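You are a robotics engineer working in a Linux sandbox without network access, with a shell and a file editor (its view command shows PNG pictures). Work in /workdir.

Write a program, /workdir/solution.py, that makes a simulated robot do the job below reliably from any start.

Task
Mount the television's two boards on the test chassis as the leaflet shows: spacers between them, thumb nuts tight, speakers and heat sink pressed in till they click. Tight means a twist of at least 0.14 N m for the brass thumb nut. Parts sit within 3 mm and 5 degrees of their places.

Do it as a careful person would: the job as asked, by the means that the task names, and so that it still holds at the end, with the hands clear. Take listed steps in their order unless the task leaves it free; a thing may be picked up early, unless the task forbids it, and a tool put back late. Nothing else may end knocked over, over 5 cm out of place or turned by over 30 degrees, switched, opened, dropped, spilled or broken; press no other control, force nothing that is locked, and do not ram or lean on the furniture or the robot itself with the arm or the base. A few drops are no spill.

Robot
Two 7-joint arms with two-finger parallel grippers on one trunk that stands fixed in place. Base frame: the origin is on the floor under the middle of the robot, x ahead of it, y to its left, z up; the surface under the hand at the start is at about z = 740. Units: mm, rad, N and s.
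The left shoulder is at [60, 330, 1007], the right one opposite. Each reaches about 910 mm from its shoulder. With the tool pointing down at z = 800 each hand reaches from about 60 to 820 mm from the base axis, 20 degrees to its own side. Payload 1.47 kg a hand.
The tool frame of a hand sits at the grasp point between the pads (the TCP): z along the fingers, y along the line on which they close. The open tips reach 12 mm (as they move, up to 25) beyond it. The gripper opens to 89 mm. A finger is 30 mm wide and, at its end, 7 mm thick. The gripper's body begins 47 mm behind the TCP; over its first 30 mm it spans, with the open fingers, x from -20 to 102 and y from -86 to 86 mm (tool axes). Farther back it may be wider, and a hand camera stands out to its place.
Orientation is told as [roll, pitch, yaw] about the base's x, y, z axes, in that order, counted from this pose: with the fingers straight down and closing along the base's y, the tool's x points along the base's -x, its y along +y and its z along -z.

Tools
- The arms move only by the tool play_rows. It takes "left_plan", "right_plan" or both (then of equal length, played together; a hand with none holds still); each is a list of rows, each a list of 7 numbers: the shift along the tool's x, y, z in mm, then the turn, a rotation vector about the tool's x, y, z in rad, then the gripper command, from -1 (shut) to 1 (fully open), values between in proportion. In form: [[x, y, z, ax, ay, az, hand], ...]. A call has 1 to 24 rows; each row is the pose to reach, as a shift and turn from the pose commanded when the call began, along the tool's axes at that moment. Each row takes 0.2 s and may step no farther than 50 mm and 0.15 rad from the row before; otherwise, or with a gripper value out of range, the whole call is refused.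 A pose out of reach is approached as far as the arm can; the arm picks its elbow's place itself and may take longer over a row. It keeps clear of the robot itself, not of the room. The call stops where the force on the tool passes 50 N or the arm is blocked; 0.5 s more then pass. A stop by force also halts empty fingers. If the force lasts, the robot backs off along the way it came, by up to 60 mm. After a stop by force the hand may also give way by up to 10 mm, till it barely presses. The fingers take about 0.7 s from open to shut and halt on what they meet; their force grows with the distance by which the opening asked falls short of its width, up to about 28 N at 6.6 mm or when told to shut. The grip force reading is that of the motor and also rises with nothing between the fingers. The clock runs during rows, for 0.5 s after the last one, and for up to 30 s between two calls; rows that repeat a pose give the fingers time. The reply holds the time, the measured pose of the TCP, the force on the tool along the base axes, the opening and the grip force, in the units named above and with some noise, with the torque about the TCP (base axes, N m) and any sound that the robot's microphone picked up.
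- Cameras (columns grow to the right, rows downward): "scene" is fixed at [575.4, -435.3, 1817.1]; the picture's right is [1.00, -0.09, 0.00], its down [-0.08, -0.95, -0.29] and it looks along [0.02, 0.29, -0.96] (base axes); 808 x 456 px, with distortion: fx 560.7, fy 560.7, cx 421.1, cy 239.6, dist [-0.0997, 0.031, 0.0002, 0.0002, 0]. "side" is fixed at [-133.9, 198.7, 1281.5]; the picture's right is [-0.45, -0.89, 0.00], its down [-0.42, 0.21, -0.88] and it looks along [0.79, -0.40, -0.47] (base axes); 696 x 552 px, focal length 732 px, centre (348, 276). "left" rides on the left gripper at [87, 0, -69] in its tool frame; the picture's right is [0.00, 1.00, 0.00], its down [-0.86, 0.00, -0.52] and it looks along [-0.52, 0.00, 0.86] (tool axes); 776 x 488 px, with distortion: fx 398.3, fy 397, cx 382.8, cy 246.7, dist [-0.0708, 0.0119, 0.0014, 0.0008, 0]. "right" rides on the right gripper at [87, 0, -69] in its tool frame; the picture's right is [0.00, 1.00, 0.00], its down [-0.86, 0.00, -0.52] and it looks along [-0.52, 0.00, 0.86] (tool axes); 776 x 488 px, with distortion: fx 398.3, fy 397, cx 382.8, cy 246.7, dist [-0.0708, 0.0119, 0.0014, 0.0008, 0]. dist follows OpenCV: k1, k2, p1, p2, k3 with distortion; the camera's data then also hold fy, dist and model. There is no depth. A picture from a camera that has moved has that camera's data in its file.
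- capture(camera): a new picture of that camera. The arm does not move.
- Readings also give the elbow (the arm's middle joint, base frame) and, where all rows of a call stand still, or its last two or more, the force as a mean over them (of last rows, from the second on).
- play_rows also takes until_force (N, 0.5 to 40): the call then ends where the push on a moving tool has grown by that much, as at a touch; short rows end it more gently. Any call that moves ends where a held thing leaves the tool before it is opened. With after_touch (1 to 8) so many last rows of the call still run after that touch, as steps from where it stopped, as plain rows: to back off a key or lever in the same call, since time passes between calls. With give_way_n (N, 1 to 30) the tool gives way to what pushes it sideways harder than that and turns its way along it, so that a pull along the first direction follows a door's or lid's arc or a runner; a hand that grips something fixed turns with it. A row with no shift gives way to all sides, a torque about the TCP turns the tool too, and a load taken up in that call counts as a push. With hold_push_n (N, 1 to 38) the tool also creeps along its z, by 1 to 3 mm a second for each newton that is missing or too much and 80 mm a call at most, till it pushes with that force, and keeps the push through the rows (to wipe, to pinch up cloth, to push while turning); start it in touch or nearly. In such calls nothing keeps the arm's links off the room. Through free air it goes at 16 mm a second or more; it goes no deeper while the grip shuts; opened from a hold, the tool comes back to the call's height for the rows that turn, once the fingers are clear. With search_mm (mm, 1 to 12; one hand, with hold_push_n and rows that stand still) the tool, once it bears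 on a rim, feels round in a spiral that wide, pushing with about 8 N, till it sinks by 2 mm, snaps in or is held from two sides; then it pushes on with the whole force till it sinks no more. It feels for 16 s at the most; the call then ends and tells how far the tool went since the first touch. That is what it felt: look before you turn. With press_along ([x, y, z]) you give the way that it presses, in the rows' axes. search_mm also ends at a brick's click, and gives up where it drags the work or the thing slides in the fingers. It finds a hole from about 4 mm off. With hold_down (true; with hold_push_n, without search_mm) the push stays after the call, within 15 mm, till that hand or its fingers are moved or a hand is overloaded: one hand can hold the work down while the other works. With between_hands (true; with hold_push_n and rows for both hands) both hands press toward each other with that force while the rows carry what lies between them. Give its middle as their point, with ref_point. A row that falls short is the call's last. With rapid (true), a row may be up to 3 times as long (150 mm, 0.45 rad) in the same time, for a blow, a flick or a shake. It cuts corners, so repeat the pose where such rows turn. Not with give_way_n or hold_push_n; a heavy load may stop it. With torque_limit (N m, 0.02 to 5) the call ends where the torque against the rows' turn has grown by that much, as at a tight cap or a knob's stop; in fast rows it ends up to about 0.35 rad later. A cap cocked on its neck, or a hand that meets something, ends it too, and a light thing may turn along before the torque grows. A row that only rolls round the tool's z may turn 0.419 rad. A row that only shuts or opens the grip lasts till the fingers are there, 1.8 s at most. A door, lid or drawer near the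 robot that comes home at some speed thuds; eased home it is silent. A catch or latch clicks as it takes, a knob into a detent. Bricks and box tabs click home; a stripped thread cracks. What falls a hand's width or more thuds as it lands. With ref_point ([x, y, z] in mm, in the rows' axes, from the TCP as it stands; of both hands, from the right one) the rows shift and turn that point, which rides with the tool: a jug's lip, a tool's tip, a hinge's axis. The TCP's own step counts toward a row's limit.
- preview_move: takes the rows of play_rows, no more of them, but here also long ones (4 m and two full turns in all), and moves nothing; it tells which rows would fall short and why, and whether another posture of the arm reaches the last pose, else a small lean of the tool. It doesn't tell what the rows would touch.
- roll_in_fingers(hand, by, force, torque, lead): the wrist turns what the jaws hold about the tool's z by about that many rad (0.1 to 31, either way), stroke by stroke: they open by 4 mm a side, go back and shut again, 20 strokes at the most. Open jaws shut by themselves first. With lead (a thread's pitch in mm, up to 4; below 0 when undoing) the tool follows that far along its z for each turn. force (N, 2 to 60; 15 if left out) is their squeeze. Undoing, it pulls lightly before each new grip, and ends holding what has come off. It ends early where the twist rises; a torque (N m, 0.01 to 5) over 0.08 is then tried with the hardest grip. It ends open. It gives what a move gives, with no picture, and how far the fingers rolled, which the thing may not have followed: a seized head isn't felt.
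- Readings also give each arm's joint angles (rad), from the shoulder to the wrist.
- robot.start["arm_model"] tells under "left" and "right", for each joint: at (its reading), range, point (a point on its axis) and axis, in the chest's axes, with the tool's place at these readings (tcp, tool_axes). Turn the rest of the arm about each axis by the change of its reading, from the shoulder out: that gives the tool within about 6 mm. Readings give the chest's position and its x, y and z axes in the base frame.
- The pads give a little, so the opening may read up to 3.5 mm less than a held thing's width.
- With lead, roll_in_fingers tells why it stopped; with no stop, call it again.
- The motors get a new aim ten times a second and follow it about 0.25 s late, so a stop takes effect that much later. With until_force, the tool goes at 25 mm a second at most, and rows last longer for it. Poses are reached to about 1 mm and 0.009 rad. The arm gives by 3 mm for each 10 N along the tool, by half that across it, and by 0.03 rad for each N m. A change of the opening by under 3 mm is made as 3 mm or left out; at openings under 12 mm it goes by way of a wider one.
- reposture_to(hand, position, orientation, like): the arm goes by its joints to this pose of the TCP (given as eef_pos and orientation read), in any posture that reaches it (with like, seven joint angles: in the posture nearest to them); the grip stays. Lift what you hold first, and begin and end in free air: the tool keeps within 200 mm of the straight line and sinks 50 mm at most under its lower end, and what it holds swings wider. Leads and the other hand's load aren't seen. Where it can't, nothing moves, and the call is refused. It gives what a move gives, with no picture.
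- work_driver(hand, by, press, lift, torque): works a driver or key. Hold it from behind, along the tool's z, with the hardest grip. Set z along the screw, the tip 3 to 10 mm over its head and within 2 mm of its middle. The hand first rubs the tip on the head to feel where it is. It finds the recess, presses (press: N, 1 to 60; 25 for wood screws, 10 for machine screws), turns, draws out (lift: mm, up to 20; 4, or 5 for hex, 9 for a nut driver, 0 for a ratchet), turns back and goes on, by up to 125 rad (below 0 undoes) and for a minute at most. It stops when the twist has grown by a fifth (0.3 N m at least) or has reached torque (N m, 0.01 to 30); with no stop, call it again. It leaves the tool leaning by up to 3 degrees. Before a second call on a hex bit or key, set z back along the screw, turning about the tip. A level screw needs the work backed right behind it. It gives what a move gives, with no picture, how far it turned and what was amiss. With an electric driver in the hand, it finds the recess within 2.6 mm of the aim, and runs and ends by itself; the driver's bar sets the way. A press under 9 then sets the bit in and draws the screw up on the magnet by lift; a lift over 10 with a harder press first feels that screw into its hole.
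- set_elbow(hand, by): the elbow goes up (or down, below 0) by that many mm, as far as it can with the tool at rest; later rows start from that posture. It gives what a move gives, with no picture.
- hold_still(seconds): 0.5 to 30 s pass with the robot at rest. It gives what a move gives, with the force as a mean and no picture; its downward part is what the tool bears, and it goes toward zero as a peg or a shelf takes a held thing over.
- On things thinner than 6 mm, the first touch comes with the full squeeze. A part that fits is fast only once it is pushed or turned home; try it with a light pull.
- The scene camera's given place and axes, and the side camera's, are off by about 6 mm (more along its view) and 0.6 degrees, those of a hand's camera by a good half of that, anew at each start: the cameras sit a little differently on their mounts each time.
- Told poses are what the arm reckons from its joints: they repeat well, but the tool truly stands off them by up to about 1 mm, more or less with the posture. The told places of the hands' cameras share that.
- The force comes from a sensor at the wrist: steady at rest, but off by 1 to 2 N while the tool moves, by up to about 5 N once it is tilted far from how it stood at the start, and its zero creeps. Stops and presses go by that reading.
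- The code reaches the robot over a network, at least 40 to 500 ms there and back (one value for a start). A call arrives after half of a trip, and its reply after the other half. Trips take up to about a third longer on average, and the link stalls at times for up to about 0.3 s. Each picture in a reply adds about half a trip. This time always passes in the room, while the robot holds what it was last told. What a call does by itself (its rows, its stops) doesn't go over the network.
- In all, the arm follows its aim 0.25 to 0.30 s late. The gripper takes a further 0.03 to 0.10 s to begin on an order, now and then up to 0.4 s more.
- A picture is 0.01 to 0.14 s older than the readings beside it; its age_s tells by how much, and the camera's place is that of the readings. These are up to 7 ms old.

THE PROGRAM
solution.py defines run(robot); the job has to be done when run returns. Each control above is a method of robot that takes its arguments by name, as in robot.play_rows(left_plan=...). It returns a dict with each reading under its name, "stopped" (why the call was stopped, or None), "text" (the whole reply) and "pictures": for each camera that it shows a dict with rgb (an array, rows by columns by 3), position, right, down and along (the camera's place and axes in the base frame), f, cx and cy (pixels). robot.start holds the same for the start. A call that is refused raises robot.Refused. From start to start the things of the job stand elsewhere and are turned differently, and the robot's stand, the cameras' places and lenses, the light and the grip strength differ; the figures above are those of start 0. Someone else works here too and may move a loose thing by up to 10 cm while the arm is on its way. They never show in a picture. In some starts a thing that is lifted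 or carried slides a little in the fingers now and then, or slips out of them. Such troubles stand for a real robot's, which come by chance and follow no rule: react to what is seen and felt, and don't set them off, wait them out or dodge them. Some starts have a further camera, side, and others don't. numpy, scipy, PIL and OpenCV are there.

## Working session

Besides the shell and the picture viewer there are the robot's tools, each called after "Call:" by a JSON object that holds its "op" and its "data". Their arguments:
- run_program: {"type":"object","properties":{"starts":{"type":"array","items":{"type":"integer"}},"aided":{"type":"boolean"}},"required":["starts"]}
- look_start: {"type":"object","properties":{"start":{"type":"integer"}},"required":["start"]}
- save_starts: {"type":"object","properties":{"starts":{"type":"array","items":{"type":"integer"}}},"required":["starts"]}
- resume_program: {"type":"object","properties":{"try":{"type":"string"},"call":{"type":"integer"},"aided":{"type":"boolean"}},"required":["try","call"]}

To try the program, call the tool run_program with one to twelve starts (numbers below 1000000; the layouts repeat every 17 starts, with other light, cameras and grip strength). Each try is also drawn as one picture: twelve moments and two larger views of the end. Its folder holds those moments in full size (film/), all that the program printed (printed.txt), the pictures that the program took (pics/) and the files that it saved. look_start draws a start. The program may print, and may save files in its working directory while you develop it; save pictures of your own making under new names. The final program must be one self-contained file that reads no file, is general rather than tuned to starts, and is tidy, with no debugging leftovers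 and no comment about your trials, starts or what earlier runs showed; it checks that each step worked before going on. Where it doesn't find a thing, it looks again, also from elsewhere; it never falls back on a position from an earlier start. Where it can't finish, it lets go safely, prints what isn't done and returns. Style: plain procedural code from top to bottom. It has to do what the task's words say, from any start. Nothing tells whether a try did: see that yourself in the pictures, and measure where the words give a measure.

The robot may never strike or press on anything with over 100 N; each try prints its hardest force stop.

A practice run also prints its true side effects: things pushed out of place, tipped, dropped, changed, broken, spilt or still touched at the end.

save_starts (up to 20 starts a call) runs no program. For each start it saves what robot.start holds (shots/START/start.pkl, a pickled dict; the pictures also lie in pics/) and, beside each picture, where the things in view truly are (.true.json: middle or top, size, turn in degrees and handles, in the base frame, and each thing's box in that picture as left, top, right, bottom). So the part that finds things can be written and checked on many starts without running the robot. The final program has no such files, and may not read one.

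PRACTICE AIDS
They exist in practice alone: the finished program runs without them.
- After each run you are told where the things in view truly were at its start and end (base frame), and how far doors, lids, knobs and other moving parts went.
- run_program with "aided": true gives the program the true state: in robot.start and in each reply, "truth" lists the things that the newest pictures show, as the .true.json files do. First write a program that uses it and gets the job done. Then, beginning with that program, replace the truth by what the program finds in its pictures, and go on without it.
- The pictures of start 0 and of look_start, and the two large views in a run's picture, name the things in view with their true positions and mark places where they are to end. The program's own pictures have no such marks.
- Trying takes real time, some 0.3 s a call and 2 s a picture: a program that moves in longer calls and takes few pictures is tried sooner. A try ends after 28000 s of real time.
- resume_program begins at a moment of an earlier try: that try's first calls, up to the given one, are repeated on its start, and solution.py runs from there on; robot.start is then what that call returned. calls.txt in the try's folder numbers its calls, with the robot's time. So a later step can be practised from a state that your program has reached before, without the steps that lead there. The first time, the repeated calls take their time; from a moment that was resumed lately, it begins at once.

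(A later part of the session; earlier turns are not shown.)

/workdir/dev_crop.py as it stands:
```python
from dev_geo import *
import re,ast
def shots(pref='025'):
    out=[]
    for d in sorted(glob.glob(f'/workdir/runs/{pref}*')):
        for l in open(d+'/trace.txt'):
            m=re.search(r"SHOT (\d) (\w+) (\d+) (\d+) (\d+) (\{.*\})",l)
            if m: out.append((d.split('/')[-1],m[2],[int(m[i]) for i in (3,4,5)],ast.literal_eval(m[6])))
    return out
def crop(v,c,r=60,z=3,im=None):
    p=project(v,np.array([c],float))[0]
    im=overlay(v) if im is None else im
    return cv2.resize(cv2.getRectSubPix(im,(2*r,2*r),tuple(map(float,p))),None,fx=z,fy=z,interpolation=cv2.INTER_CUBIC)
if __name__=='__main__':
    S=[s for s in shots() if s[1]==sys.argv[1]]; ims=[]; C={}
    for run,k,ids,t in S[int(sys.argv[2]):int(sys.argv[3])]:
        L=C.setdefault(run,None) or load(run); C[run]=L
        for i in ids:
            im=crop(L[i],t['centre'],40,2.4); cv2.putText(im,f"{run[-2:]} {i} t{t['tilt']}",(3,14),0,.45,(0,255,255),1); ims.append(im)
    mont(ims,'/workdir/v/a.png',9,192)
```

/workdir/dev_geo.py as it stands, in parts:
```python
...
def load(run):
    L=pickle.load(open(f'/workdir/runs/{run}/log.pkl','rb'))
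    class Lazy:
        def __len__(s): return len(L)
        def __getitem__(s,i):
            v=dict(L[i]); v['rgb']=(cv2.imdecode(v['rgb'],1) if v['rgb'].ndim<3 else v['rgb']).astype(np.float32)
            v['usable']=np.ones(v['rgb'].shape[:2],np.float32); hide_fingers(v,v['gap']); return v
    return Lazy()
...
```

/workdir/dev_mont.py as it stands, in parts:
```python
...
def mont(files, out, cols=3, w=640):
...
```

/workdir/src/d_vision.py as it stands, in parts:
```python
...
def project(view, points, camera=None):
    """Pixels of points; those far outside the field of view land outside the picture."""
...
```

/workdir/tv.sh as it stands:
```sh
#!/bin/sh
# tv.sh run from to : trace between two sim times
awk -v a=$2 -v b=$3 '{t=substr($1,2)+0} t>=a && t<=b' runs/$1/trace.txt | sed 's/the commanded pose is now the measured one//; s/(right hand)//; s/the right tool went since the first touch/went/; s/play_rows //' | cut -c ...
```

```bash
cd /workdir && grep -m1 -A6 "INJECT thumb" runs/026_start39/trace.txt | grep -o "view[0-9]*" | head -1;  grep "measure view.* thumb nut~" runs/026_start39/trace.txt | head -3 | cut -c1-150; ./tv.sh 026_start39 589 600 200 | grep -v match_dr | tail -6; grep -A40 "left the tool" runs/026_start50/trace.txt | grep match_dr | head -3 | cut -c1-200; cat > t.py <<'EOF'
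from dev_crop import *
C=[(37,13,(681,89,766)),(41,13,(639,12,766)),(46,15,(498,-156,766)),(42,64,(505,19,760)),(42,65,(505,19,760))]
ims=[crop(load(f'026_start{s}')[i],c,130,1.5) for s,i,c in C]
def best(s,c,lo):
    L=load(f'026_start{s}'); o=[]
    for i in range(lo,len(L)):
        v=pickle.load if 0 else L[i]; d=np.array(c)-v['camera'][:3,3]; p=project(v,np.array([c],float))[0]
        if 100<p[0]<676 and 60<p[1]<300: o.append((np.hypot(*d[:2])/-d[2]+np.linalg.norm(d)/600,i))
    i=min(o)[1]; print(s,i); return crop(L[i],c,130,1.5)
ims+=[best(39,(521,-76,751),60),best(50,(643,-179,785),43),best(48,(547,-56,762),95)]
mont(ims,'v/a.png',4,390)
EOF
python3 t.py
```

```text
view58
[589.3 911]   measure view59 thumb nut~ <520.0 -73.4 739.6 -160.0d> -> None
[607.3 939]   measure view62 thumb nut~ <523.4 -76.7 739.6 65.9d> -> None
[624.4 960]   measure view65 thumb nut~ <519.9 -73.5 739.6 -154.1d> -> None
[589.3 909]     fit [view59] share 0.76 n 64/84 [0.1 0.1 0. ] [0. 0. 0.]
[589.3 909]   measure view59 thumb nut <520.6 -76.1 739.6 0.0d> -> <517.9 -79.5 739.6 0.0d>
[589.3 911]     fit [view59] share 0.59 n 24/41 [0.5 0.6 0. ] [  0.    0.  -29.6]
[589.3 911]   measure view59 thumb nut~ <520.0 -73.4 739.6 -160.0d> -> None
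[589.3 911]   find_part  thumb nut [<543.5 -48.3 747.6 0.0d> <425.4 101.0 747.6 -45.7d>] -> [thumb nut <517.9 -79.5 739.6 -44.1d>]
[589.3 922]   roomiest_grips  thumb nut <517.9 -79.5 739.6 -44.1d> -> [[thumb nut <517.9 -79.5 739.6 -44.1d>] [thumb nut <517.9 -79.5 739.6 -67.0d>] [thumb nut <517.9 -79.5 739.6 -21.2d>] [thumb nut <
[459.6 703]   match_drawing view45 spacer <679.6 -248.5 759.2 -47.4d> 130 -> [[0.6593683 <713.5 -164.9 759.2 -47.4d>] [0.51170427 <619.8 -162.1 759.2 -47.4d>] [0.49072763 <635.7 -173.4 759.2 -47.4d>] 
[461.3 706]   match_drawing view46 spacer <680.6 -248.6 748.2 0.0d> 130 -> [[0.7067297 <714.1 -161.6 748.2 0.0d>] [0.50342184 <615.6 -158.6 748.2 0.0d>] [0.47575623 <634.6 -188.6 748.2 0.0d>] [0.45966
39 68
50 57
48 102
```

View /workdir/v/a.png

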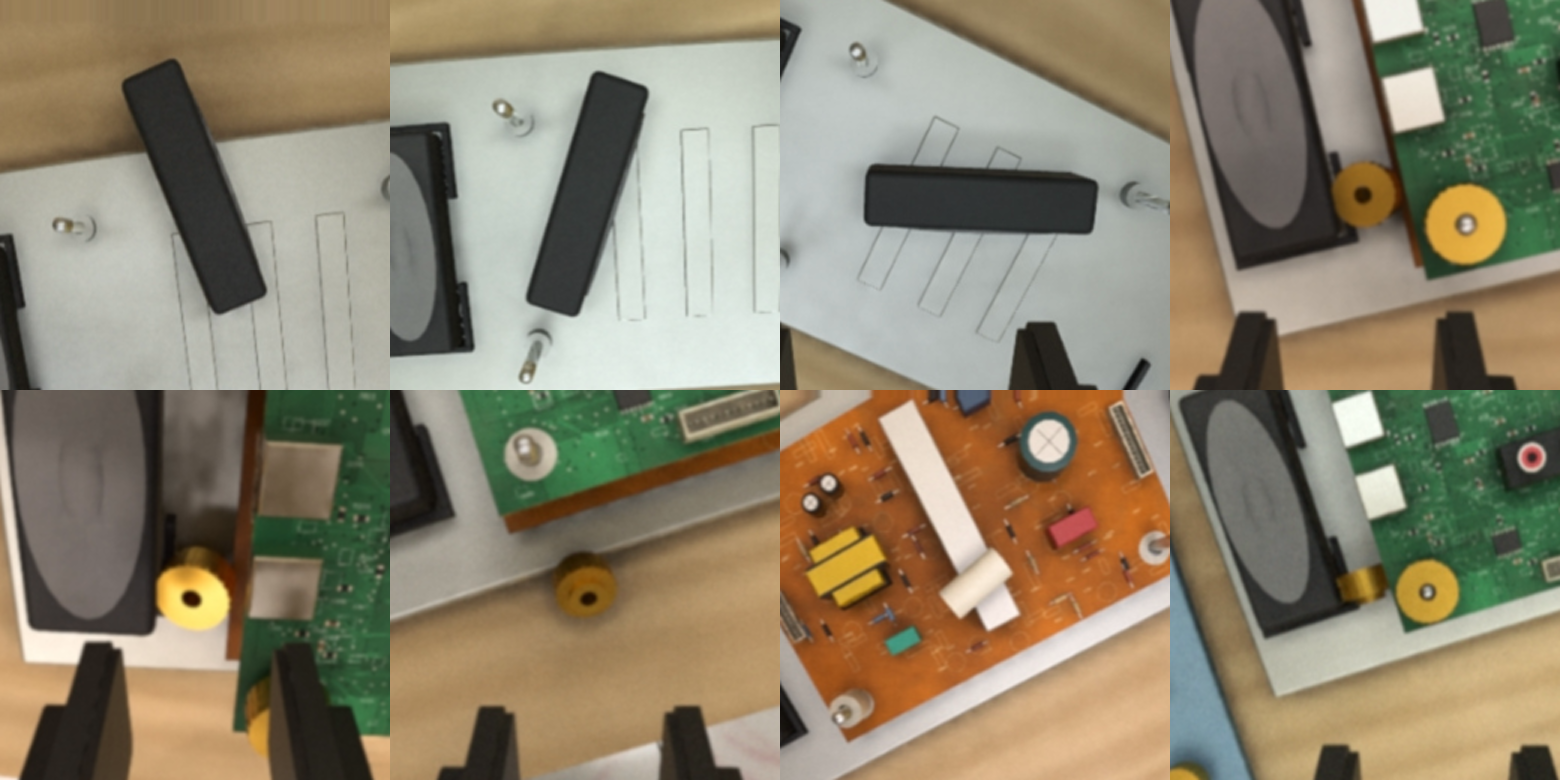

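```bash
cd /workdir && ls && wc -l src/*.py && cat build.sh && cat src/a_head.py src/b_*.py
```

```text
__pycache__
build.sh
dev_ba.py
dev_ba2.py
dev_ba3.py
dev_chgeo.py
dev_crop.py
dev_ev.py
dev_ev2.py
dev_geo.py
dev_layout.py
dev_lint.py
dev_log.py
dev_mont.py
dev_p.py
dev_run1.py
dev_t1.py
dev_t2.py
dev_t3.py
dev_t4.py
dev_util.py
dev_x1.py
dev_x2.py
devlib.py
pics
runs
shots
solution.py
src
src_022
src_023
src_024
start0
t.py
t_hand.py
tv.sh
v
   11 src/a_head.py
  150 src/b_models.py
   41 src/c_geom.py
  236 src/d_vision.py
  163 src/e_motion.py
  134 src/f_find.py
  276 src/g_handle.py
  128 src/h_job.py
 1139 total
#!/bin/sh
cat src/[a-z]_*.py "$@" > solution.py && (cd /tmp && python3 -c "import runpy; runpy.run_path('/workdir/solution.py'); print('built')")
"""Mount the television's two boards on the test chassis, in the order of the leaflet.

Lengths are in mm, angles in rad. A pose is a 4 x 4 matrix in the base frame. A thing's own
frame has its origin in the middle of its underside; on the chassis, the boards and their rest,
x runs along the chassis and y toward the two studs that stand closer together.
"""
import cv2
import numpy as np
from scipy.optimize import least_squares
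from scipy.spatial.transform import Rotation

# ---------------------------------------------------------------- what the things look like

WOOD, BLUE, BROWN = (190, 155, 110), (120, 155, 185), (105, 72, 50)
STEEL, BLACK, GREY, WHITE = (190, 190, 185), (38, 38, 38), (120, 120, 120), (232, 228, 218)
ORANGE, GREEN, BRASS, YELLOW = (205, 110, 30), (45, 125, 70), (205, 160, 55), (220, 180, 50)

# Weights of red, green and blue that make the inside of an outline brighter than the outside.
LIGHT, DARK = (0.33, 0.33, 0.33), (-0.33, -0.33, -0.33)
REDDER, BLUER, GREENER = (1, 0, 0), (0, 0, 1), (-1, 1, 0)
COOLER, WARMER = (-0.8, 0, 1), (0.8, 0, -1)
ANY = (0, 0, 0)

STUDS = [(-72, -47), (-72, 47), (58, 47), (72, -47)]
SEATS = [(-122, 0), (122, 0)]
CHIP = (4, 28)
PEGS = [(x, y, 0) for x in (-46, 46) for y in (-50, 0, 50)]

# Heights above the underside of the chassis, of the signal board and of the boards' rest.
PLATE, CLIP_RIM, COLLAR, SPACER_FOOT, SPACER_TOP = 9, 15, 17, 19, 45
NUT_FOOT, THREAD_TOP, STUD_TIP = 47, 52, 62
CHIP_TOP, BRACKET_RIM = 4, 8
RIB_TOP = 20
PEG_HEIGHT = 9
ON_REST = (0, 73, RIB_TOP)


def box(x, y, width, depth):
    return np.array([[-1, -1], [1, -1], [1, 1], [-1, 1]]) * [width / 2, depth / 2] + [x, y]


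def oval(x, y, width, depth=None, corners=32):
    angles = np.arange(corners) * 2 * np.pi / corners
    return np.c_[x + width / 2 * np.cos(angles), y + (depth or width) / 2 * np.sin(angles)]


def outline(corners, low, high, weights, step=4.0):
    """Edge points of an upright prism: rows of x, y, low z, high z, outward normal, weights."""
    rows = []
    for a, b in zip(corners, np.roll(corners, -1, axis=0)):
        length = np.linalg.norm(b - a)
        count = max(1, int(length / step))
        normal = np.array([b[1] - a[1], a[0] - b[0]]) / length
        rows += [[*(a + (b - a) * (i + 0.5) / count), low, high, *normal, *weights]
                 for i in range(count)]
    return np.array(rows)


def clip_corners(x, way):
    half = np.array([[20.5, 18.4], [20.5, 48.6], [-20.5, 48.6], [-20.5, 18.4],
                     [-18, 18.4], [-18, 46], [18, 46], [18, 18.4]])
    return half * way + [x, 0]


def grip(x, y, low, side, width, opening, tilt=0.0, turns=(0,), shifts=(0,)):
    """Where a thing is gripped: the place, the height of the fingertips above its underside, the
    bearing of the hand's camera, its width there, the opening to come with, the least tilt, and
    the turns and the shifts along y that do as well."""
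    return dict(x=x, y=y, low=low, side=side, width=width, opening=opening, tilt=tilt,
                turns=turns, shifts=shifts)


def model(name, size, level, scale, turn, ground, paint, edges, hold=None, tipped=False):
    """A thing: its size, the height and pixels per mm of its drawing, the turn after which it
    looks the same (0 if it is round), what it may lie on, its drawing, its edges and its grip."""
    return dict(name=name, size=np.array(size, float), level=level, scale=scale, turn=turn,
                ground=ground, paint=paint, edges=np.vstack(edges), grip=hold, tipped=tipped, parts=[])


def is_large(thing):
    return thing["size"][0] > 100


def with_part(base, part, seat):
    """The model of a thing that bears another at a seat (x, y, z). A board has play there, so
    its edges don't count toward those of the whole."""
    covered = np.all(np.abs(base["edges"][:, :2] - seat[:2]) < part["size"][:2] / 2 + 4, axis=1)
    paint = [(corners + seat[:2], colour) for corners, colour in part["paint"]]
    whole = dict(base, edges=base["edges"][~covered], paint=base["paint"] + paint,
                 parts=base["parts"] + [(part, seat)])
    if is_large(part):
        return dict(whole, level=seat[2] + part["level"], turn=part["turn"])
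    return dict(whole, edges=np.vstack([whole["edges"], part["edges"] + np.r_[seat, seat[2], np.zeros(5)]]))


CLIPS = [clip_corners(x, way) for x, _ in SEATS for way in (1, -1)]
CHASSIS = model("chassis", (300, 150, PLATE), PLATE, 0.5, np.pi, [WOOD],
                [(box(0, 0, 300, 150), STEEL)] + [(clip, BLACK) for clip in CLIPS],
                [outline(box(0, 0, 298, 148), 8.7, 8.7, COOLER, 5)]
                + [outline(clip, 9.4, 14.9, DARK, 3) for clip in CLIPS])

RINGS = [(oval(x, y, 14), WHITE) for x, y in STUDS] + [(oval(x, y, 6), BLACK) for x, y in STUDS]
RING_EDGES = [outline(oval(x, y, 14), 2, 2, BLUER) for x, y in STUDS]
SUPPLY = model("supply board", (170, 120, 2), 4, 0.5, 2 * np.pi, [BROWN, WOOD],
               [(box(0, 0, 170, 120), ORANGE), (box(0, 0, 15, 90), WHITE),
                (box(-46, 2, 28, 26), YELLOW), (oval(46, 6, 21), GREY)] + RINGS,
               RING_EDGES + [outline(box(0, 0, 170, 120), 2, 2, WARMER, 8)],
               grip(0, 0, 5, np.pi / 2, 15, 25, 0.4))
SIGNAL = model("signal board", (170, 120, 2), 4, 0.5, 2 * np.pi, [BROWN, WOOD],
               [(box(0, 0, 170, 120), GREEN), (box(0, -16, 74, 14), BLACK),
                (box(*CHIP, 30, 30), BLACK), (box(*CHIP, 14, 14), STEEL),
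                (box(-78, 14, 14, 15), WHITE), (box(-78, -10, 14, 15), WHITE),
                (box(42, -45, 16, 18), STEEL)] + RINGS,
               RING_EDGES + [outline(box(0, 0, 170, 120), 2, 2, GREENER, 8)],
               grip(-10, -16, 5, 0, 14, 25, 0.4))
RIBS = [box(x, y, 9.2, 89) for x in (-40, 40) for y in (-73.2, 73.2)]
REST = model("board rest", (200, 290, 8), 8, 0.5, np.pi, [WOOD],
             [(box(0, 0, 200, 290), BROWN)],
             [outline(box(0, 0, 200, 290), 0, 7.2, DARK, 5)] + [outline(rib, 19.2, 19.2, ANY, 8) for rib in RIBS],
             grip(-40, -88, 11, np.pi / 2, 10, 30, 0.2))
PARTS_BOARD = model("parts board", (140, 270, 8), 8, 0.3, np.pi, [WOOD],
                    [(box(0, 0, 140, 270), BLUE)],
                    [outline(box(0, 0, 140, 270), 0, 8, COOLER, 5)])

ALL_ROUND = np.linspace(-1.6, 1.6, 9)
SPEAKER = model("speaker", (34, 90, 22), 22, 1.0, np.pi, [BLUE, WOOD],
                [(box(0, 0, 34, 90), BLACK), (oval(0, 0, 29, 76), GREY)],
                [outline(oval(0, 0, 29.2, 75.5, 64), 22.9, 22.9, LIGHT),
                 outline(box(0, 0, 33.3, 89.2), 1.8, 20.5, DARK)],
                grip(0, 0, 7, np.pi / 2, 34, 46, 0.2, shifts=(-24, -12, 0, 12, 24)))
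SPACER = model("spacer", (13, 13, 26), 26, 2.0, 0, [BLUE, WOOD, ORANGE],
               [(oval(0, 0, 13), WHITE), (oval(0, 0, 6), BLACK)],
               [outline(oval(0, 0, 13.3), 26, 26, LIGHT), outline(oval(0, 0, 6, corners=20), 26, 26, DARK)],
               grip(0, 0, 11, np.pi / 2, 13, 24, turns=ALL_ROUND))
NUT = model("thumb nut", (20, 20, 13), 13, 1.5, 0, [BLUE, WOOD, GREEN],
            [(oval(0, 0, 20), BRASS), (oval(0, 0, 5.4), BLACK)],
            [outline(oval(0, 0, 20), 13, 13, ANY), outline(oval(0, 0, 20), 3, 13, ANY),
             outline(oval(0, 0, 5.4, corners=20), 13, 13, DARK)],
            grip(0, 0, 3.5, np.pi / 2, 20, 30, turns=ALL_ROUND))
FINS = [box(x, 0, 1.9, 28) for x in np.linspace(-13.05, 13.05, 7)]
HEAT_SINK = model("heat sink", (28, 28, 16), 16, 2.0, np.pi, [BLUE, WOOD, GREEN],
                  [(box(0, 0, 28, 28), (70, 70, 68))] + [(fin, STEEL) for fin in FINS],
                  [outline(fin, 16, 16, REDDER, 7) for fin in FINS] + [outline(box(0, 0, 28, 28), 0, 16, ANY, 2)],
                  grip(0, 0, 6, np.pi / 2, 28, 38))

# A part on its side has its top toward y. It is gripped with the tool tilted back and with its foot
# standing out past the fingers, so that tilting the tool the other way sets it on that foot.
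SPACER_ON_SIDE = model("spacer", (13, 26, 13), 6.5, 1.5, np.pi, [BLUE, WOOD, ORANGE],
                       [(box(0, 0, 13, 26), (205, 198, 182))],
                       [outline(box(0, 0, 13.2, 26.7), 6.5, 6.5, ANY, 2)],
                       grip(0, 7, 1.3, np.pi / 2, 13, 24, -0.2, turns=(0, np.pi)), tipped=True)
NUT_PROFILE = np.array([[-5.2, -6.6], [5.2, -6.6], [5.2, -3.2], [10, -3.2],
                        [10, 6.6], [-10, 6.6], [-10, -3.2], [-5.2, -3.2]])
NUT_ON_SIDE = model("thumb nut", (20, 13, 20), 10, 1.5, 2 * np.pi, [BLUE, WOOD, GREEN],
                    [(NUT_PROFILE, (175, 125, 35))], [outline(NUT_PROFILE, 10, 10, ANY, 1.5)],
                    grip(0, 10.5, 2, np.pi / 2, 20, 30, -0.2), tipped=True)
NUT_ON_HEAD = model("thumb nut", (20, 20, 13), 13, 1.5, 0, NUT["ground"], NUT["paint"],
                    [outline(oval(0, 0, 20), 9.8, 9.8, ANY), outline(oval(0, 0, 20), 0, 9.8, ANY),
                     outline(oval(0, 0, 5.4, corners=20), 13, 13, DARK)],
                    grip(0, 0, 2, np.pi / 2, 20, 30), tipped=True)
LOOSE_PARTS = [SPEAKER, SPACER, NUT, HEAT_SINK, SPACER_ON_SIDE, NUT_ON_SIDE]
```

```bash
cd /workdir && cat src/c_*.py src/d_*.py
```

```text
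# ---------------------------------------------------------------- geometry

def frame(x=0.0, y=0.0, z=0.0, yaw=0.0):
    return displacement([x, y, z, 0, 0, yaw])


def displacement(six):
    """The pose of a shift and a rotation vector."""
    pose = np.eye(4)
    pose[:3, 3] = six[:3]
    pose[:3, :3] = Rotation.from_rotvec(six[3:]).as_matrix()
    return pose


def difference(a, b):
    """Shift and rotation vector from pose a to pose b, in the axes of a."""
    step = np.linalg.inv(a) @ b
    return np.r_[step[:3, 3], Rotation.from_matrix(step[:3, :3]).as_rotvec()]


def apply(pose, points):
    return np.asarray(points, float) @ pose[:3, :3].T + pose[:3, 3]


def yaw_of(pose):
    return np.arctan2(pose[1, 0], pose[0, 0])


def wrap(angle):
    return (angle + np.pi) % (2 * np.pi) - np.pi


def raised(pose, by):
    return frame(z=by) @ pose


def apart(a, b):
    """Level distance between two poses."""
    return np.linalg.norm(a[:2, 3] - b[:2, 3])


# ---------------------------------------------------------------- vision

def make_view(picture):
    """A picture with its camera's pose, lens and the mask of its usable pixels."""
    camera = np.eye(4)
    camera[:3] = np.c_[picture["right"], picture["down"], picture["along"], picture["position"]]
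    rgb = cv2.GaussianBlur(np.asarray(picture["rgb"], np.float32), (0, 0), 0.7)
    return dict(rgb=rgb, camera=camera, usable=np.ones(rgb.shape[:2], np.float32),
                focal=np.array([picture["f"], picture.get("fy", picture["f"])]),
                centre=np.array([picture["cx"], picture["cy"]]),
                dist=np.array(picture.get("dist", np.zeros(5)), float))


def project(view, points, camera=None):
    """Pixels of points; those far outside the field of view land outside the picture."""
    local = apply(np.linalg.inv(view["camera"] if camera is None else camera), points)
    x, y = np.clip(local[..., :2] / np.maximum(local[..., 2:], 1.0), -1.5, 1.5).T
    k1, k2, p1, p2, k3 = view["dist"]
    r2 = x * x + y * y
    gain = 1 + r2 * (k1 + r2 * (k2 + r2 * k3))
    bent = np.array([x * gain + 2 * p1 * x * y + p2 * (r2 + 2 * x * x),
                     y * gain + 2 * p2 * x * y + p1 * (r2 + 2 * y * y)]).T
    return bent * view["focal"] + view["centre"]


def sample(image, pixels):
    pixels = pixels.astype(np.float32)
    return cv2.remap(image, pixels[..., 0], pixels[..., 1], cv2.INTER_LINEAR)


def hide(view, points):
    """Mark the pixels behind the hull of these points as not usable."""
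    hull = cv2.convexHull(project(view, points).round().astype(np.int32))
    cv2.fillConvexPoly(view["usable"], hull, 0)
    cv2.polylines(view["usable"], [hull], True, 0, 2)


def hide_fingers(view, gap):
    tip = tip_length(gap)
    for side in (-1, 1):
        for section in ([(0, 7, 0), (0, 11, 10), (0, 13, 40)], [(0, 20, 45), (0, 24, 56), (0, 40, 72)]):
            hide(view, apply(view["tool"], [[x, side * (gap / 2 + y), tip - back] for inner, outer, back in section
                                            for y in (inner, outer) for x in (-15, 15)]))


def hide_thing(view, thing, pose):
    hide(view, apply(pose, lattice([-0.5, 0.5], [-0.5, 0.5], [0, 1]) * thing["size"]))


def tip_length(gap):
    """How far the fingertips stand beyond the TCP at an opening."""
    return np.interp(gap, [0, 20, 45, 70, 89], [24.3, 25.0, 23.6, 18.8, 12.5])


def colour_features(rgb):
    """Brightness and two hues, on which light and colour cast act mostly as offsets."""
    red, green, blue = np.moveaxis(rgb, -1, 0)
    total = red + green + blue + 40
    return np.dstack([np.log(total), 3 * (red - blue) / total,
                      3 * (2 * green - red - blue) / total]).astype(np.float32)


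def drawing(thing, ground):
    """The thing seen from above on a ground colour, as colour features."""
    fine = 4 * thing["scale"]
    width, depth = 2 * np.ceil((thing["size"][:2] * 0.53 + 2) * thing["scale"]).astype(int) + 1
    image = np.full((4 * depth, 4 * width, 3), ground, np.float32)
    for corners, colour in thing["paint"]:
        pixels = corners * fine + [2 * width - 0.5, 2 * depth - 0.5]
        cv2.fillPoly(image, [(pixels * 16).round().astype(np.int32)], colour, shift=4)
    image = cv2.resize(image, (width, depth), interpolation=cv2.INTER_AREA)
    return colour_features(cv2.GaussianBlur(image, (0, 0), 0.9))


def match_drawing(view, thing, around, radius, yaw_range=np.pi, most=1):
    """The poses within a radius of another, on its level, where the picture is most like the
    thing's drawing, as (likeness, pose), best first."""
    scale, diagonal = thing["scale"], np.linalg.norm(thing["size"][:2])
    half = int((radius + 0.55 * diagonal + 4) * scale)
    steps = np.arange(-half, half + 1) / scale
    grid = np.dstack([*np.meshgrid(steps, steps), np.full((len(steps),) * 2, thing["level"])])
    pixels = project(view, apply(around, grid))
    seen = sample(view["usable"], pixels) > 0.99
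    if seen.sum() < 0.5 * thing["size"][0] * thing["size"][1] * scale ** 2:
        return []
    top = colour_features(sample(view["rgb"], pixels))
    top[~seen] = np.median(top[seen], axis=0)
    drawings = [drawing(thing, ground) for ground in thing["ground"]]
    yaw_range = min(yaw_range, thing["turn"] / 2)
    best = np.full(top.shape[:2], -1.0, np.float32)
    best_yaw = np.zeros_like(best)
    yaw_step = 0.18 if thing["tipped"] else 0.07
    for yaw in np.linspace(-yaw_range, yaw_range, 2 * int(np.ceil(yaw_range / yaw_step)) + 1):
        turn = cv2.getRotationMatrix2D((half, half), np.degrees(yaw), 1)
        turned = cv2.warpAffine(top, turn, best.shape, borderMode=cv2.BORDER_REPLICATE)
        likeness = np.max([cv2.matchTemplate(turned, d, cv2.TM_CCOEFF_NORMED) for d in drawings], axis=0)
        likeness = np.pad(likeness, [(n // 2, n // 2) for n in drawings[0].shape[:2]])
        likeness = cv2.warpAffine(likeness, turn, best.shape, flags=cv2.INTER_LINEAR | cv2.WARP_INVERSE_MAP)
        best_yaw[likeness > best] = yaw
        best = np.maximum(best, likeness)
    best[~seen | (np.hypot(grid[..., 0], grid[..., 1]) > radius)] = -1
    found = []
    while len(found) < most and best.max() > (0.64 if thing["tipped"] else 0.3):
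        row, column = np.unravel_index(best.argmax(), best.shape)
        found.append((best[row, column], around @ frame(steps[column], steps[row], 0, best_yaw[row, column])))
        cv2.circle(best, (int(column), int(row)), int(0.8 * thing["size"][:2].min() * scale), -1, -1)
    return found


def edge_points(view, edges, pose, camera):
    """A thing's edge points as the camera sees them, their pixels and the way across them."""
    eye = apply(np.linalg.inv(pose), camera[:3, 3])
    facing = np.sum((eye[:2] - edges[:, :2]) * edges[:, 4:6], axis=1) > 0
    points = np.c_[edges[:, :2], np.where(facing, edges[:, 2], edges[:, 3])]
    tangents = np.c_[-edges[:, 5], edges[:, 4], np.zeros(len(edges))]
    pixels = project(view, apply(pose, points), camera)
    along = project(view, apply(pose, points + 0.2 * tangents), camera) - pixels
    along /= np.linalg.norm(along, axis=1, keepdims=True) + 1e-9
    return points, pixels, along[:, ::-1] * [-1, 1]


def strength(steps, edges):
    """How well steps of colour (..., edge point, 3) are what the edge points expect."""
    weights = edges[:, 6:9]
    return np.where(weights.any(axis=1), np.sum(steps * weights, axis=-1), 0.6 * np.linalg.norm(steps, axis=-1))


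def sweep_edges(view, edges, pose, shifts, turns):
    """Of a pose turned and shifted in each of these ways, the one whose edges show best."""
    best = (-1.0, pose)
    for turn in turns:
        turned = pose @ displacement([0, 0, 0, *turn])
        points, _, across = edge_points(view, edges, turned, view["camera"])
        pixels = project(view, apply(turned, points) + (shifts @ pose[:3, :3].T)[:, None])
        over, along = (sample(view["rgb"], pixels - way) - sample(view["rgb"], pixels + way)
                       for way in (1.5 * across, 1.5 * across[:, ::-1] * [-1, 1]))
        clear = strength(over, edges) - 0.6 * np.linalg.norm(along, axis=-1)
        seen = sample(view["usable"], pixels) > 0.99
        scores = np.sum(seen * np.clip(clear / (np.abs(clear) + 10), -0.2, 1), axis=1) / (seen.sum(axis=1) + 10)
        if scores.max() > best[0]:
            best = (scores.max(), pose @ displacement([*shifts[scores.argmax()], *turn]))
    return best[1]


def find_edges(view, edges, pose, camera, reach):
    """For a thing's edge points in view: the point, the pixel of the strongest fitting edge
    within reach, the direction across it, and whether there was such an edge."""
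    points, pixels, across = edge_points(view, edges, pose, camera)
    offsets = np.arange(-reach - 1, reach + 1.1, 0.5)
    lines = pixels + offsets[:, None, None] * across
    profile = sum(sample(view["rgb"], lines + k * across[:, ::-1] * [-1, 1]) for k in (-1, 0, 1)) / 3
    slope = strength(profile[:-2] - profile[2:], edges).T
    inner = slope[:, 1:-1]
    peaks = (inner >= slope[:, :-2]) & (inner > slope[:, 2:])
    index = np.argmax(inner * peaks * np.exp(-0.5 * (offsets[2:-2] / reach) ** 2), axis=1)
    before, peak, after = (slope[np.arange(len(edges)), index + k] for k in (0, 1, 2))
    found = (peak > 2.5) & (peak >= before) & (peak > after)
    offset = offsets[index + 2] + 0.25 * (before - after) / np.minimum(before - 2 * peak + after, -1e-3)
    seen = sample(view["usable"], pixels + np.array([-2.0, 0, 2.0])[:, None, None] * across).min(axis=0) > 0.99
    return points[seen], (pixels + offset[:, None] * across)[seen], across[seen], found[seen]


def fit_edges(views, edges, pose, freedom, reaches=(6, 3, 2), camera_freedom=np.zeros(6)):
    """Fit a pose, and if freed a correction of the camera's mount, to the edges in the views.

    The freedoms are the spreads to expect in the three shifts and turns, 0 for fixed. Returns
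    the pose, the correction, the share of visible edge points that fit and their number."""
    spread = np.r_[freedom, camera_freedom]
    free = spread > 0

    def unpack(values):
        full = np.zeros(12)
        full[free] = values * spread[free]
        return pose @ displacement(full[:6]), displacement(full[6:])

    def misses(values, matches):
        fitted, mount = unpack(values)
        return np.concatenate([
            np.sum((project(view, apply(fitted, points), view["camera"] @ mount) - pixels) * across, axis=1)[found]
            for view, (points, pixels, across, found) in zip(views, matches)])

    values = np.zeros(free.sum())
    for reach in reaches:
        fitted, mount = unpack(values)
        matches = [find_edges(view, edges, fitted, view["camera"] @ mount, reach) for view in views]
        soft = max(0.4, reach / 5)

        def cost(values):
            miss = misses(values, matches) / soft
            return np.r_[np.sign(miss) * np.sqrt(np.log1p(miss ** 2)), 0.7 * values]

        values = least_squares(cost, values, max_nfev=15).x
    good = int(np.sum(np.abs(misses(values, matches)) < 1.3))
    return *unpack(values), good / max(1, sum(len(match[0]) for match in matches)), good


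def lattice(*axes):
    """All points whose coordinates are taken from these lists."""
    return np.stack(np.meshgrid(*axes), axis=-1).reshape(-1, len(axes)).astype(float)


def edges_in_sight(view, thing, pose):
    """The edge points of a thing that no board on it hides."""
    edges, eye = thing["edges"], apply(np.linalg.inv(pose), view["camera"][:3, 3])
    for part, seat in thing["parts"]:
        if is_large(part):
            share = (seat[2] - edges[:, 3:4]) / (eye[2] - edges[:, 3:4])
            off = np.abs(edges[:, :2] + share * (eye[:2] - edges[:, :2]) - seat[:2])
            edges = edges[(share[:, 0] < 0) | np.any(off > part["size"][:2] / 2 + 4, axis=1)]
    return edges


def measure(view, thing, guess, within=7.0, give=0.0):
    """The pose of a thing that lies near a guess, or None if its edges aren't there. It stays
    on the guess's level, unless `give` says how far that may be off."""
    steps = np.linspace(-within, within, 21)
    turns = np.linspace(-0.1, 0.1, 5 + 2 * int(thing["size"].max() / 40)) if thing["turn"] else [0]
    edges = edges_in_sight(view, thing, guess)
    pose = sweep_edges(view, edges, guess, lattice(steps, steps, [0]), lattice([0], [0], turns))
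    freedom = [2, 2, give, 0, 0, 0.05 * bool(thing["turn"])]
    pose, _, share, count = fit_edges([view], edges, pose, freedom, (6, 4, 2, 2) if give else (4, 2, 2))
    return pose if share > (0.7 if thing["tipped"] else 0.55) and count > min(0.3 * len(edges), 50) else None


def measure_freely(views, thing, guess):
    """The pose of a thing that may lie higher or lower than it seemed in the first view, and
    askew; or None if its edges aren't there."""
    ray = apply(guess, [0, 0, thing["level"]]) - views[0]["camera"][:3, 3]
    lean = 0.15 * (thing["size"].max() > 50)
    freedom = [3, 3, 4, lean, lean, 0.05 * bool(thing["turn"])]
    reaches = (14, 10, 6, 4, 2, 2) if is_large(thing) else (6, 4, 2, 2)
    fits = [fit_edges(views, thing["edges"], frame(*(ray * height / ray[2])) @ guess, freedom, reaches)
            for height in np.arange(-12, 41, 4.0)]
    pose, _, share, count = max(fits, key=lambda fit: fit[3])
    return pose if share > 0.7 and count > min(0.3 * len(thing["edges"]), 50) * len(views) else None
```

```bash
cd /workdir && cat src/e_*.py src/f_*.py
```

```text
# ---------------------------------------------------------------- the arms

ARM_LENGTH, WRIST_BACK, WRIST_OFFSET = 648.0, 247.0, 76.0
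FINGER_HALF_WIDTH = 15.0
SHUT = 0.0
TABLE = 740.0
TRAVEL_HEIGHT = 125.0
LEFT_TOOL = "left the tool"


class Trouble(Exception):
    """A step can't be done."""


class Slip(Trouble):
    """The held thing has left the fingers."""


def make_rig(robot):
    """Everything that is known about the robot, to be passed from step to step."""
    start = robot.start
    chest = np.array(start["chest position"], float)
    rig = dict(robot=robot, now=start, aim={}, opening={}, shoulder={}, bases={}, heard="", held=None,
               table=TABLE)
    for hand in ("left", "right"):
        rig["aim"][hand] = tool_pose(rig, hand)
        rig["opening"][hand] = start[hand + "_finger_gap"]
        rig["shoulder"][hand] = chest + start["arm_model"][hand]["point"][0]
    rig["told_mount"] = np.linalg.inv(tool_pose(rig)) @ make_view(start["pictures"]["right"])["camera"]
    rig["correction"] = np.eye(4)
    return rig


def tool_pose(rig, hand="right"):
    pose = frame(*rig["now"][hand + "_eef_pos"])
    turn = Rotation.from_euler("xyz", rig["now"][hand + "_orientation"]).as_matrix()
    pose[:3, :3] = turn @ np.diag([-1.0, 1.0, -1.0])
    return pose


def finger_gap(rig, hand="right"):
    return rig["now"][hand + "_finger_gap"]


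def tool_frame(point, side, tilt=0.0):
    """The tool at a point with its camera toward the bearing `side` and its fingers pointing
    down, swung toward that side by `tilt`."""
    return frame(*point, side) @ displacement([0, 0, 0, 0, -tilt, 0]) @ np.diag([1.0, -1.0, -1.0, 1.0])


def bearing(rig, point, hand="right"):
    x, y = np.asarray(point)[:2] - rig["shoulder"][hand][:2]
    return np.arctan2(y, x)


def spare_reach(rig, tool, hand="right"):
    """How far the arm is from being stretched at a pose of the tool."""
    back = tool[:3, 3] - WRIST_BACK * tool[:3, 2] - rig["shoulder"][hand]
    along = back @ tool[:3, 2]
    return ARM_LENGTH - np.hypot(along, np.linalg.norm(back - along * tool[:3, 2]) - WRIST_OFFSET)


def in_reach(rig, tool):
    """Whether the right arm reaches a pose, also at the height at which it travels."""
    above = raised(tool, max(0.0, rig["table"] + TRAVEL_HEIGHT - tool[2, 3]))
    return min(spare_reach(rig, tool), spare_reach(rig, above)) > 10


def command(rig, control, **arguments):
    reply = getattr(rig["robot"], control)(**arguments)
    rig["now"] = reply
    rig["heard"] += str(reply.get("heard", ""))
    return reply


def play(rig, poses, hand="right", **options):
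    """Lead the tool through poses, a row each. Returns why it was stopped, or None."""
    grip = float(np.interp(rig["opening"][hand], [0, 21.5, 44.8, 88.8], [-1, -0.5, 0, 1]))
    for first in range(0, len(poses), 24):
        part = poses[first:first + 24]
        rows = [[*map(float, difference(rig["aim"][hand], pose)), grip] for pose in part]
        stopped = command(rig, "play_rows", **{hand + "_plan": rows}, **options)["stopped"]
        trust = 1.0 if stopped else 0.5
        rig["aim"][hand] = part[-1] @ displacement(trust * difference(part[-1], tool_pose(rig, hand)))
        if stopped and LEFT_TOOL in stopped and rig["held"]:
            raise Slip("a part slipped out of the fingers")
        if stopped:
            return stopped
    return None


def swing_and_side(tool):
    """A tool's orientation as its swing from pointing down and the bearing of its camera."""
    axis = np.cross([0, 0, -1.0], tool[:3, 2])
    swing = axis / (np.linalg.norm(axis) + 1e-12) * np.arccos(np.clip(-tool[2, 2], -1, 1))
    x, y, _ = Rotation.from_rotvec(-swing).apply(tool[:3, 0].copy())
    return swing, np.arctan2(y, x)


def path_to(rig, goal, hand, step):
    """Poses on the straight line to a goal, turning the way that keeps the wrist in its range."""
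    start = rig["aim"][hand]
    (swing_0, side_0), (swing_1, side_1) = swing_and_side(start), swing_and_side(goal)
    turn = wrap(side_1 - side_0)
    if abs(turn) > 0.5:
        wound = rig["now"][hand + "_joint angles"][6] * (-1 if hand == "right" else 1)
        sweep = bearing(rig, goal[:3, 3], hand) - bearing(rig, start[:3, 3], hand)
        turn = wrap(wound + turn - sweep) - wound + sweep
    angle = np.hypot(turn, np.linalg.norm(swing_1 - swing_0))
    count = max(1, int(np.ceil(max(np.linalg.norm(goal[:3, 3] - start[:3, 3]) / step, angle / 0.12))))
    return [displacement([*(start[:3, 3] + t * (goal[:3, 3] - start[:3, 3])), *(swing_0 + t * (swing_1 - swing_0))])
            @ tool_frame((0, 0, 0), side_0 + t * turn) for t in np.arange(1, count + 1) / count]


def move(rig, goal, hand="right", step=35.0):
    """Go through free air to a pose and see that the tool got there."""
    for slack in (1.0, 1.3, 2.0, 4.0):
        stopped = play(rig, path_to(rig, goal, hand, step), hand)
        miss = difference(goal, tool_pose(rig, hand)) / slack
        if not stopped and np.linalg.norm(miss[:3]) < 1.5 and np.linalg.norm(miss[3:]) < 0.02:
            return
        if stopped and LEFT_TOOL not in stopped:
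            raise Trouble(f"the {hand} arm was stopped on its way: {stopped}")
        rig["aim"][hand] = tool_pose(rig, hand)
    raise Trouble(f"the {hand} arm can't reach {goal[:3, 3].round()}")


def feel(rig, goal, force, hand="right", step=2.5):
    """Go slowly toward a pose; returns whether something was touched on the way."""
    return bool(play(rig, path_to(rig, goal, hand, step), hand, until_force=force))


def rise(rig, height, hand="right"):
    """Go straight up until the TCP is at least that high."""
    aim = rig["aim"][hand]
    if aim[2, 3] < height - 1:
        move(rig, raised(aim, height - aim[2, 3]), hand, step=20)


def travel(rig, goal, hand="right"):
    """Go to a pose over the top of everything on the bench."""
    height, step = rig["table"] + TRAVEL_HEIGHT, 25 if rig["held"] else 35
    if apart(rig["aim"][hand], goal) > 12 or np.linalg.norm(difference(rig["aim"][hand], goal)[3:]) > 0.2:
        rise(rig, height, hand)
        if goal[2, 3] < height - 1:
            move(rig, raised(goal, height - goal[2, 3]), hand, step)
    move(rig, goal, hand, step if goal[2, 3] >= height - 1 else 15)


def set_fingers(rig, opening, hand="right"):
    if opening != rig["opening"][hand]:
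        rig["opening"][hand] = opening
        play(rig, [rig["aim"][hand]], hand)


def look(rig):
    """A view from the right hand's camera."""
    view = rig["view"] = make_view(rig["robot"].capture(camera="right")["pictures"]["right"])
    view["tool"] = view["camera"] @ np.linalg.inv(rig["told_mount"])
    view["camera"] = view["camera"] @ rig["correction"]
    hide_fingers(view, finger_gap(rig))
    return view


# ---------------------------------------------------------------- finding things

def look_at(rig, point, distance, side=None, tilt=0.3):
    """A view of a point that lies so far ahead of the fingers, or None if that is out of reach."""
    side = bearing(rig, point) if side is None else side
    for tilt in np.arange(tilt, 1.0, 0.05):
        tool = tool_frame(point, side, tilt) @ frame(z=-distance)
        if in_reach(rig, tool) and tool[0, 3] > 250:
            travel(rig, tool)
            view = look(rig)
            if rig["held"]:
                hide_thing(view, rig["held"]["thing"], view["tool"] @ rig["held"]["pose"])
            return view
    return None


def place_of(rig, base):
    return rig["bases"][base][1]


def note_place(rig, base, pose):
    """Keep in mind that a base now lies at a pose, as level and as high as before."""
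    thing, before = rig["bases"][base]
    rig["bases"][base] = thing, frame(*pose[:2, 3], before[2, 3], yaw_of(pose))


def surface_height(rig, point):
    """The height of what lies uppermost at a place on the bench."""
    height = rig["table"]
    for base, pose in rig["bases"].values():
        local = apply(np.linalg.inv(pose), point)
        for thing, seat in [(base, (0, 0, 0))] + base["parts"]:
            if thing["size"].max() > 50 and np.all(np.abs(local - seat)[:2] < thing["size"][:2] / 2):
                height = max(height, pose[2, 3] + seat[2] + thing["size"][2])
    return height


def on_surface(rig, view, thing, pose):
    """A part's pose moved along the line of sight until the part stands on what lies there."""
    ray = apply(pose, [0, 0, thing["level"]]) - view["camera"][:3, 3]
    for height in rig["table"] + np.arange(60.0, -1, -1):
        point = pose[:3, 3] + ray * (height - pose[2, 3]) / ray[2]
        if surface_height(rig, point) > height - 0.5:
            break
    return frame(*point[:2], surface_height(rig, point), yaw_of(pose))


def hide_mounted(rig, view):
    """Leave out of a view what could pass for a loose part: those mounted, and the boards' rings."""
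    for base, pose in rig["bases"].values():
        for part, seat in base["parts"]:
            if is_large(part):
                for x, y in STUDS:
                    hide(view, apply(pose @ frame(*seat), np.c_[oval(x, y, 14), np.full(32, 2)]))
            else:
                hide_thing(view, part, pose @ frame(*seat))


def turned_away(rig, thing, pose):
    """Of the poses in which a thing looks the same, the one whose y points away from the arm."""
    off = wrap(bearing(rig, pose[:3, 3]) + 0.3 - np.pi / 2 - yaw_of(pose))
    return pose @ frame(yaw=thing["turn"] * np.round(off / thing["turn"]) if thing["turn"] else off)


def spots_around(rig, spots, spacing):
    """Places to search: these first, then the bench within reach, outward from the first."""
    xs, ys = np.arange(350, 900, spacing), np.arange(-700, 400, spacing)
    others = [frame(x, y, spots[0][2, 3]) for x, y in lattice(xs, ys)
              if np.hypot(*([x, y] - rig["shoulder"]["right"][:2])) < 850]
    return spots + sorted(others, key=lambda spot: apart(spot, spots[0]))


def find(rig, thing, spots):
    """The pose of a large thing, looked for at these spots and then all over the bench."""
    for spot in spots_around(rig, spots, 260):
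        view = look_at(rig, apply(spot, [0, 0, thing["level"]]), 250)
        for likeness, guess in match_drawing(view, thing, spot, 260, most=6) if view else []:
            pose = measure(view, thing, guess, within=12, give=3)
            if pose is None and likeness > 0.45:
                pose = measure_freely([view], thing, guess)
            if pose is not None:
                return turned_away(rig, thing, pose)
    raise Trouble(f"no {thing['name']} is to be found")


def sightings(rig, view, forms, spot, radius):
    """Where a view seems to show a loose part in one of these forms, as (likeness, form, pose)."""
    if view is None:
        return
    hide_mounted(rig, view)
    for form in forms:
        for likeness, guess in match_drawing(view, form, spot, radius, most=6):
            guess = on_surface(rig, view, form, guess)
            pose = measure(view, form, guess)
            if pose is None and likeness > 0.45 and form["size"].max() > 50:
                pose = measure_freely([view], form, guess)
            if pose is not None:
                yield likeness, form, pose


def find_part(rig, part, spots):
    """The form and pose of a loose part: an upright one at these spots, or else any on the bench.
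    What may be a tipped part is told apart by a close look straight down."""
    forms = [form for form in LOOSE_PARTS if form["name"] == part["name"]]
    searches = [(spot, [part]) for spot in spots] + [(spot, forms) for spot in spots_around(rig, spots, 130)]
    for spot, wanted in searches:
        view = look_at(rig, apply(spot, [0, 0, part["level"]]), 150)
        for likeness, form, pose in sightings(rig, view, wanted, spot, 130):
            if len(forms) > 1 and (form["tipped"] or likeness < 0.8):
                close = look_at(rig, apply(pose, [0, 0, 10]), 100, tilt=0.475)
                likeness, form, pose = max(sightings(rig, close, forms, pose, 15), key=lambda seen: seen[0],
                                           default=(0, None, None))
                if likeness < 0.55:
                    continue
            return form, turned_away(rig, form, pose)
    raise Trouble(f"no {part['name']} is to be found")


def confirm(rig, base, view):
    """Whether a view shows a base near where it was; its place is brought up to date."""
    seen = measure(view, *rig["bases"][base], within=10)
    if seen is not None:
        note_place(rig, base, seen)
    return seen is not None


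def locate(rig, base, view=None):
    """The pose of a base, which may have been moved: from the given view if that shows it,
    else by looking for it."""
    if not (view and confirm(rig, base, view)):
        note_place(rig, base, find(rig, rig["bases"][base][0], [place_of(rig, base)]))
    return place_of(rig, base)
```

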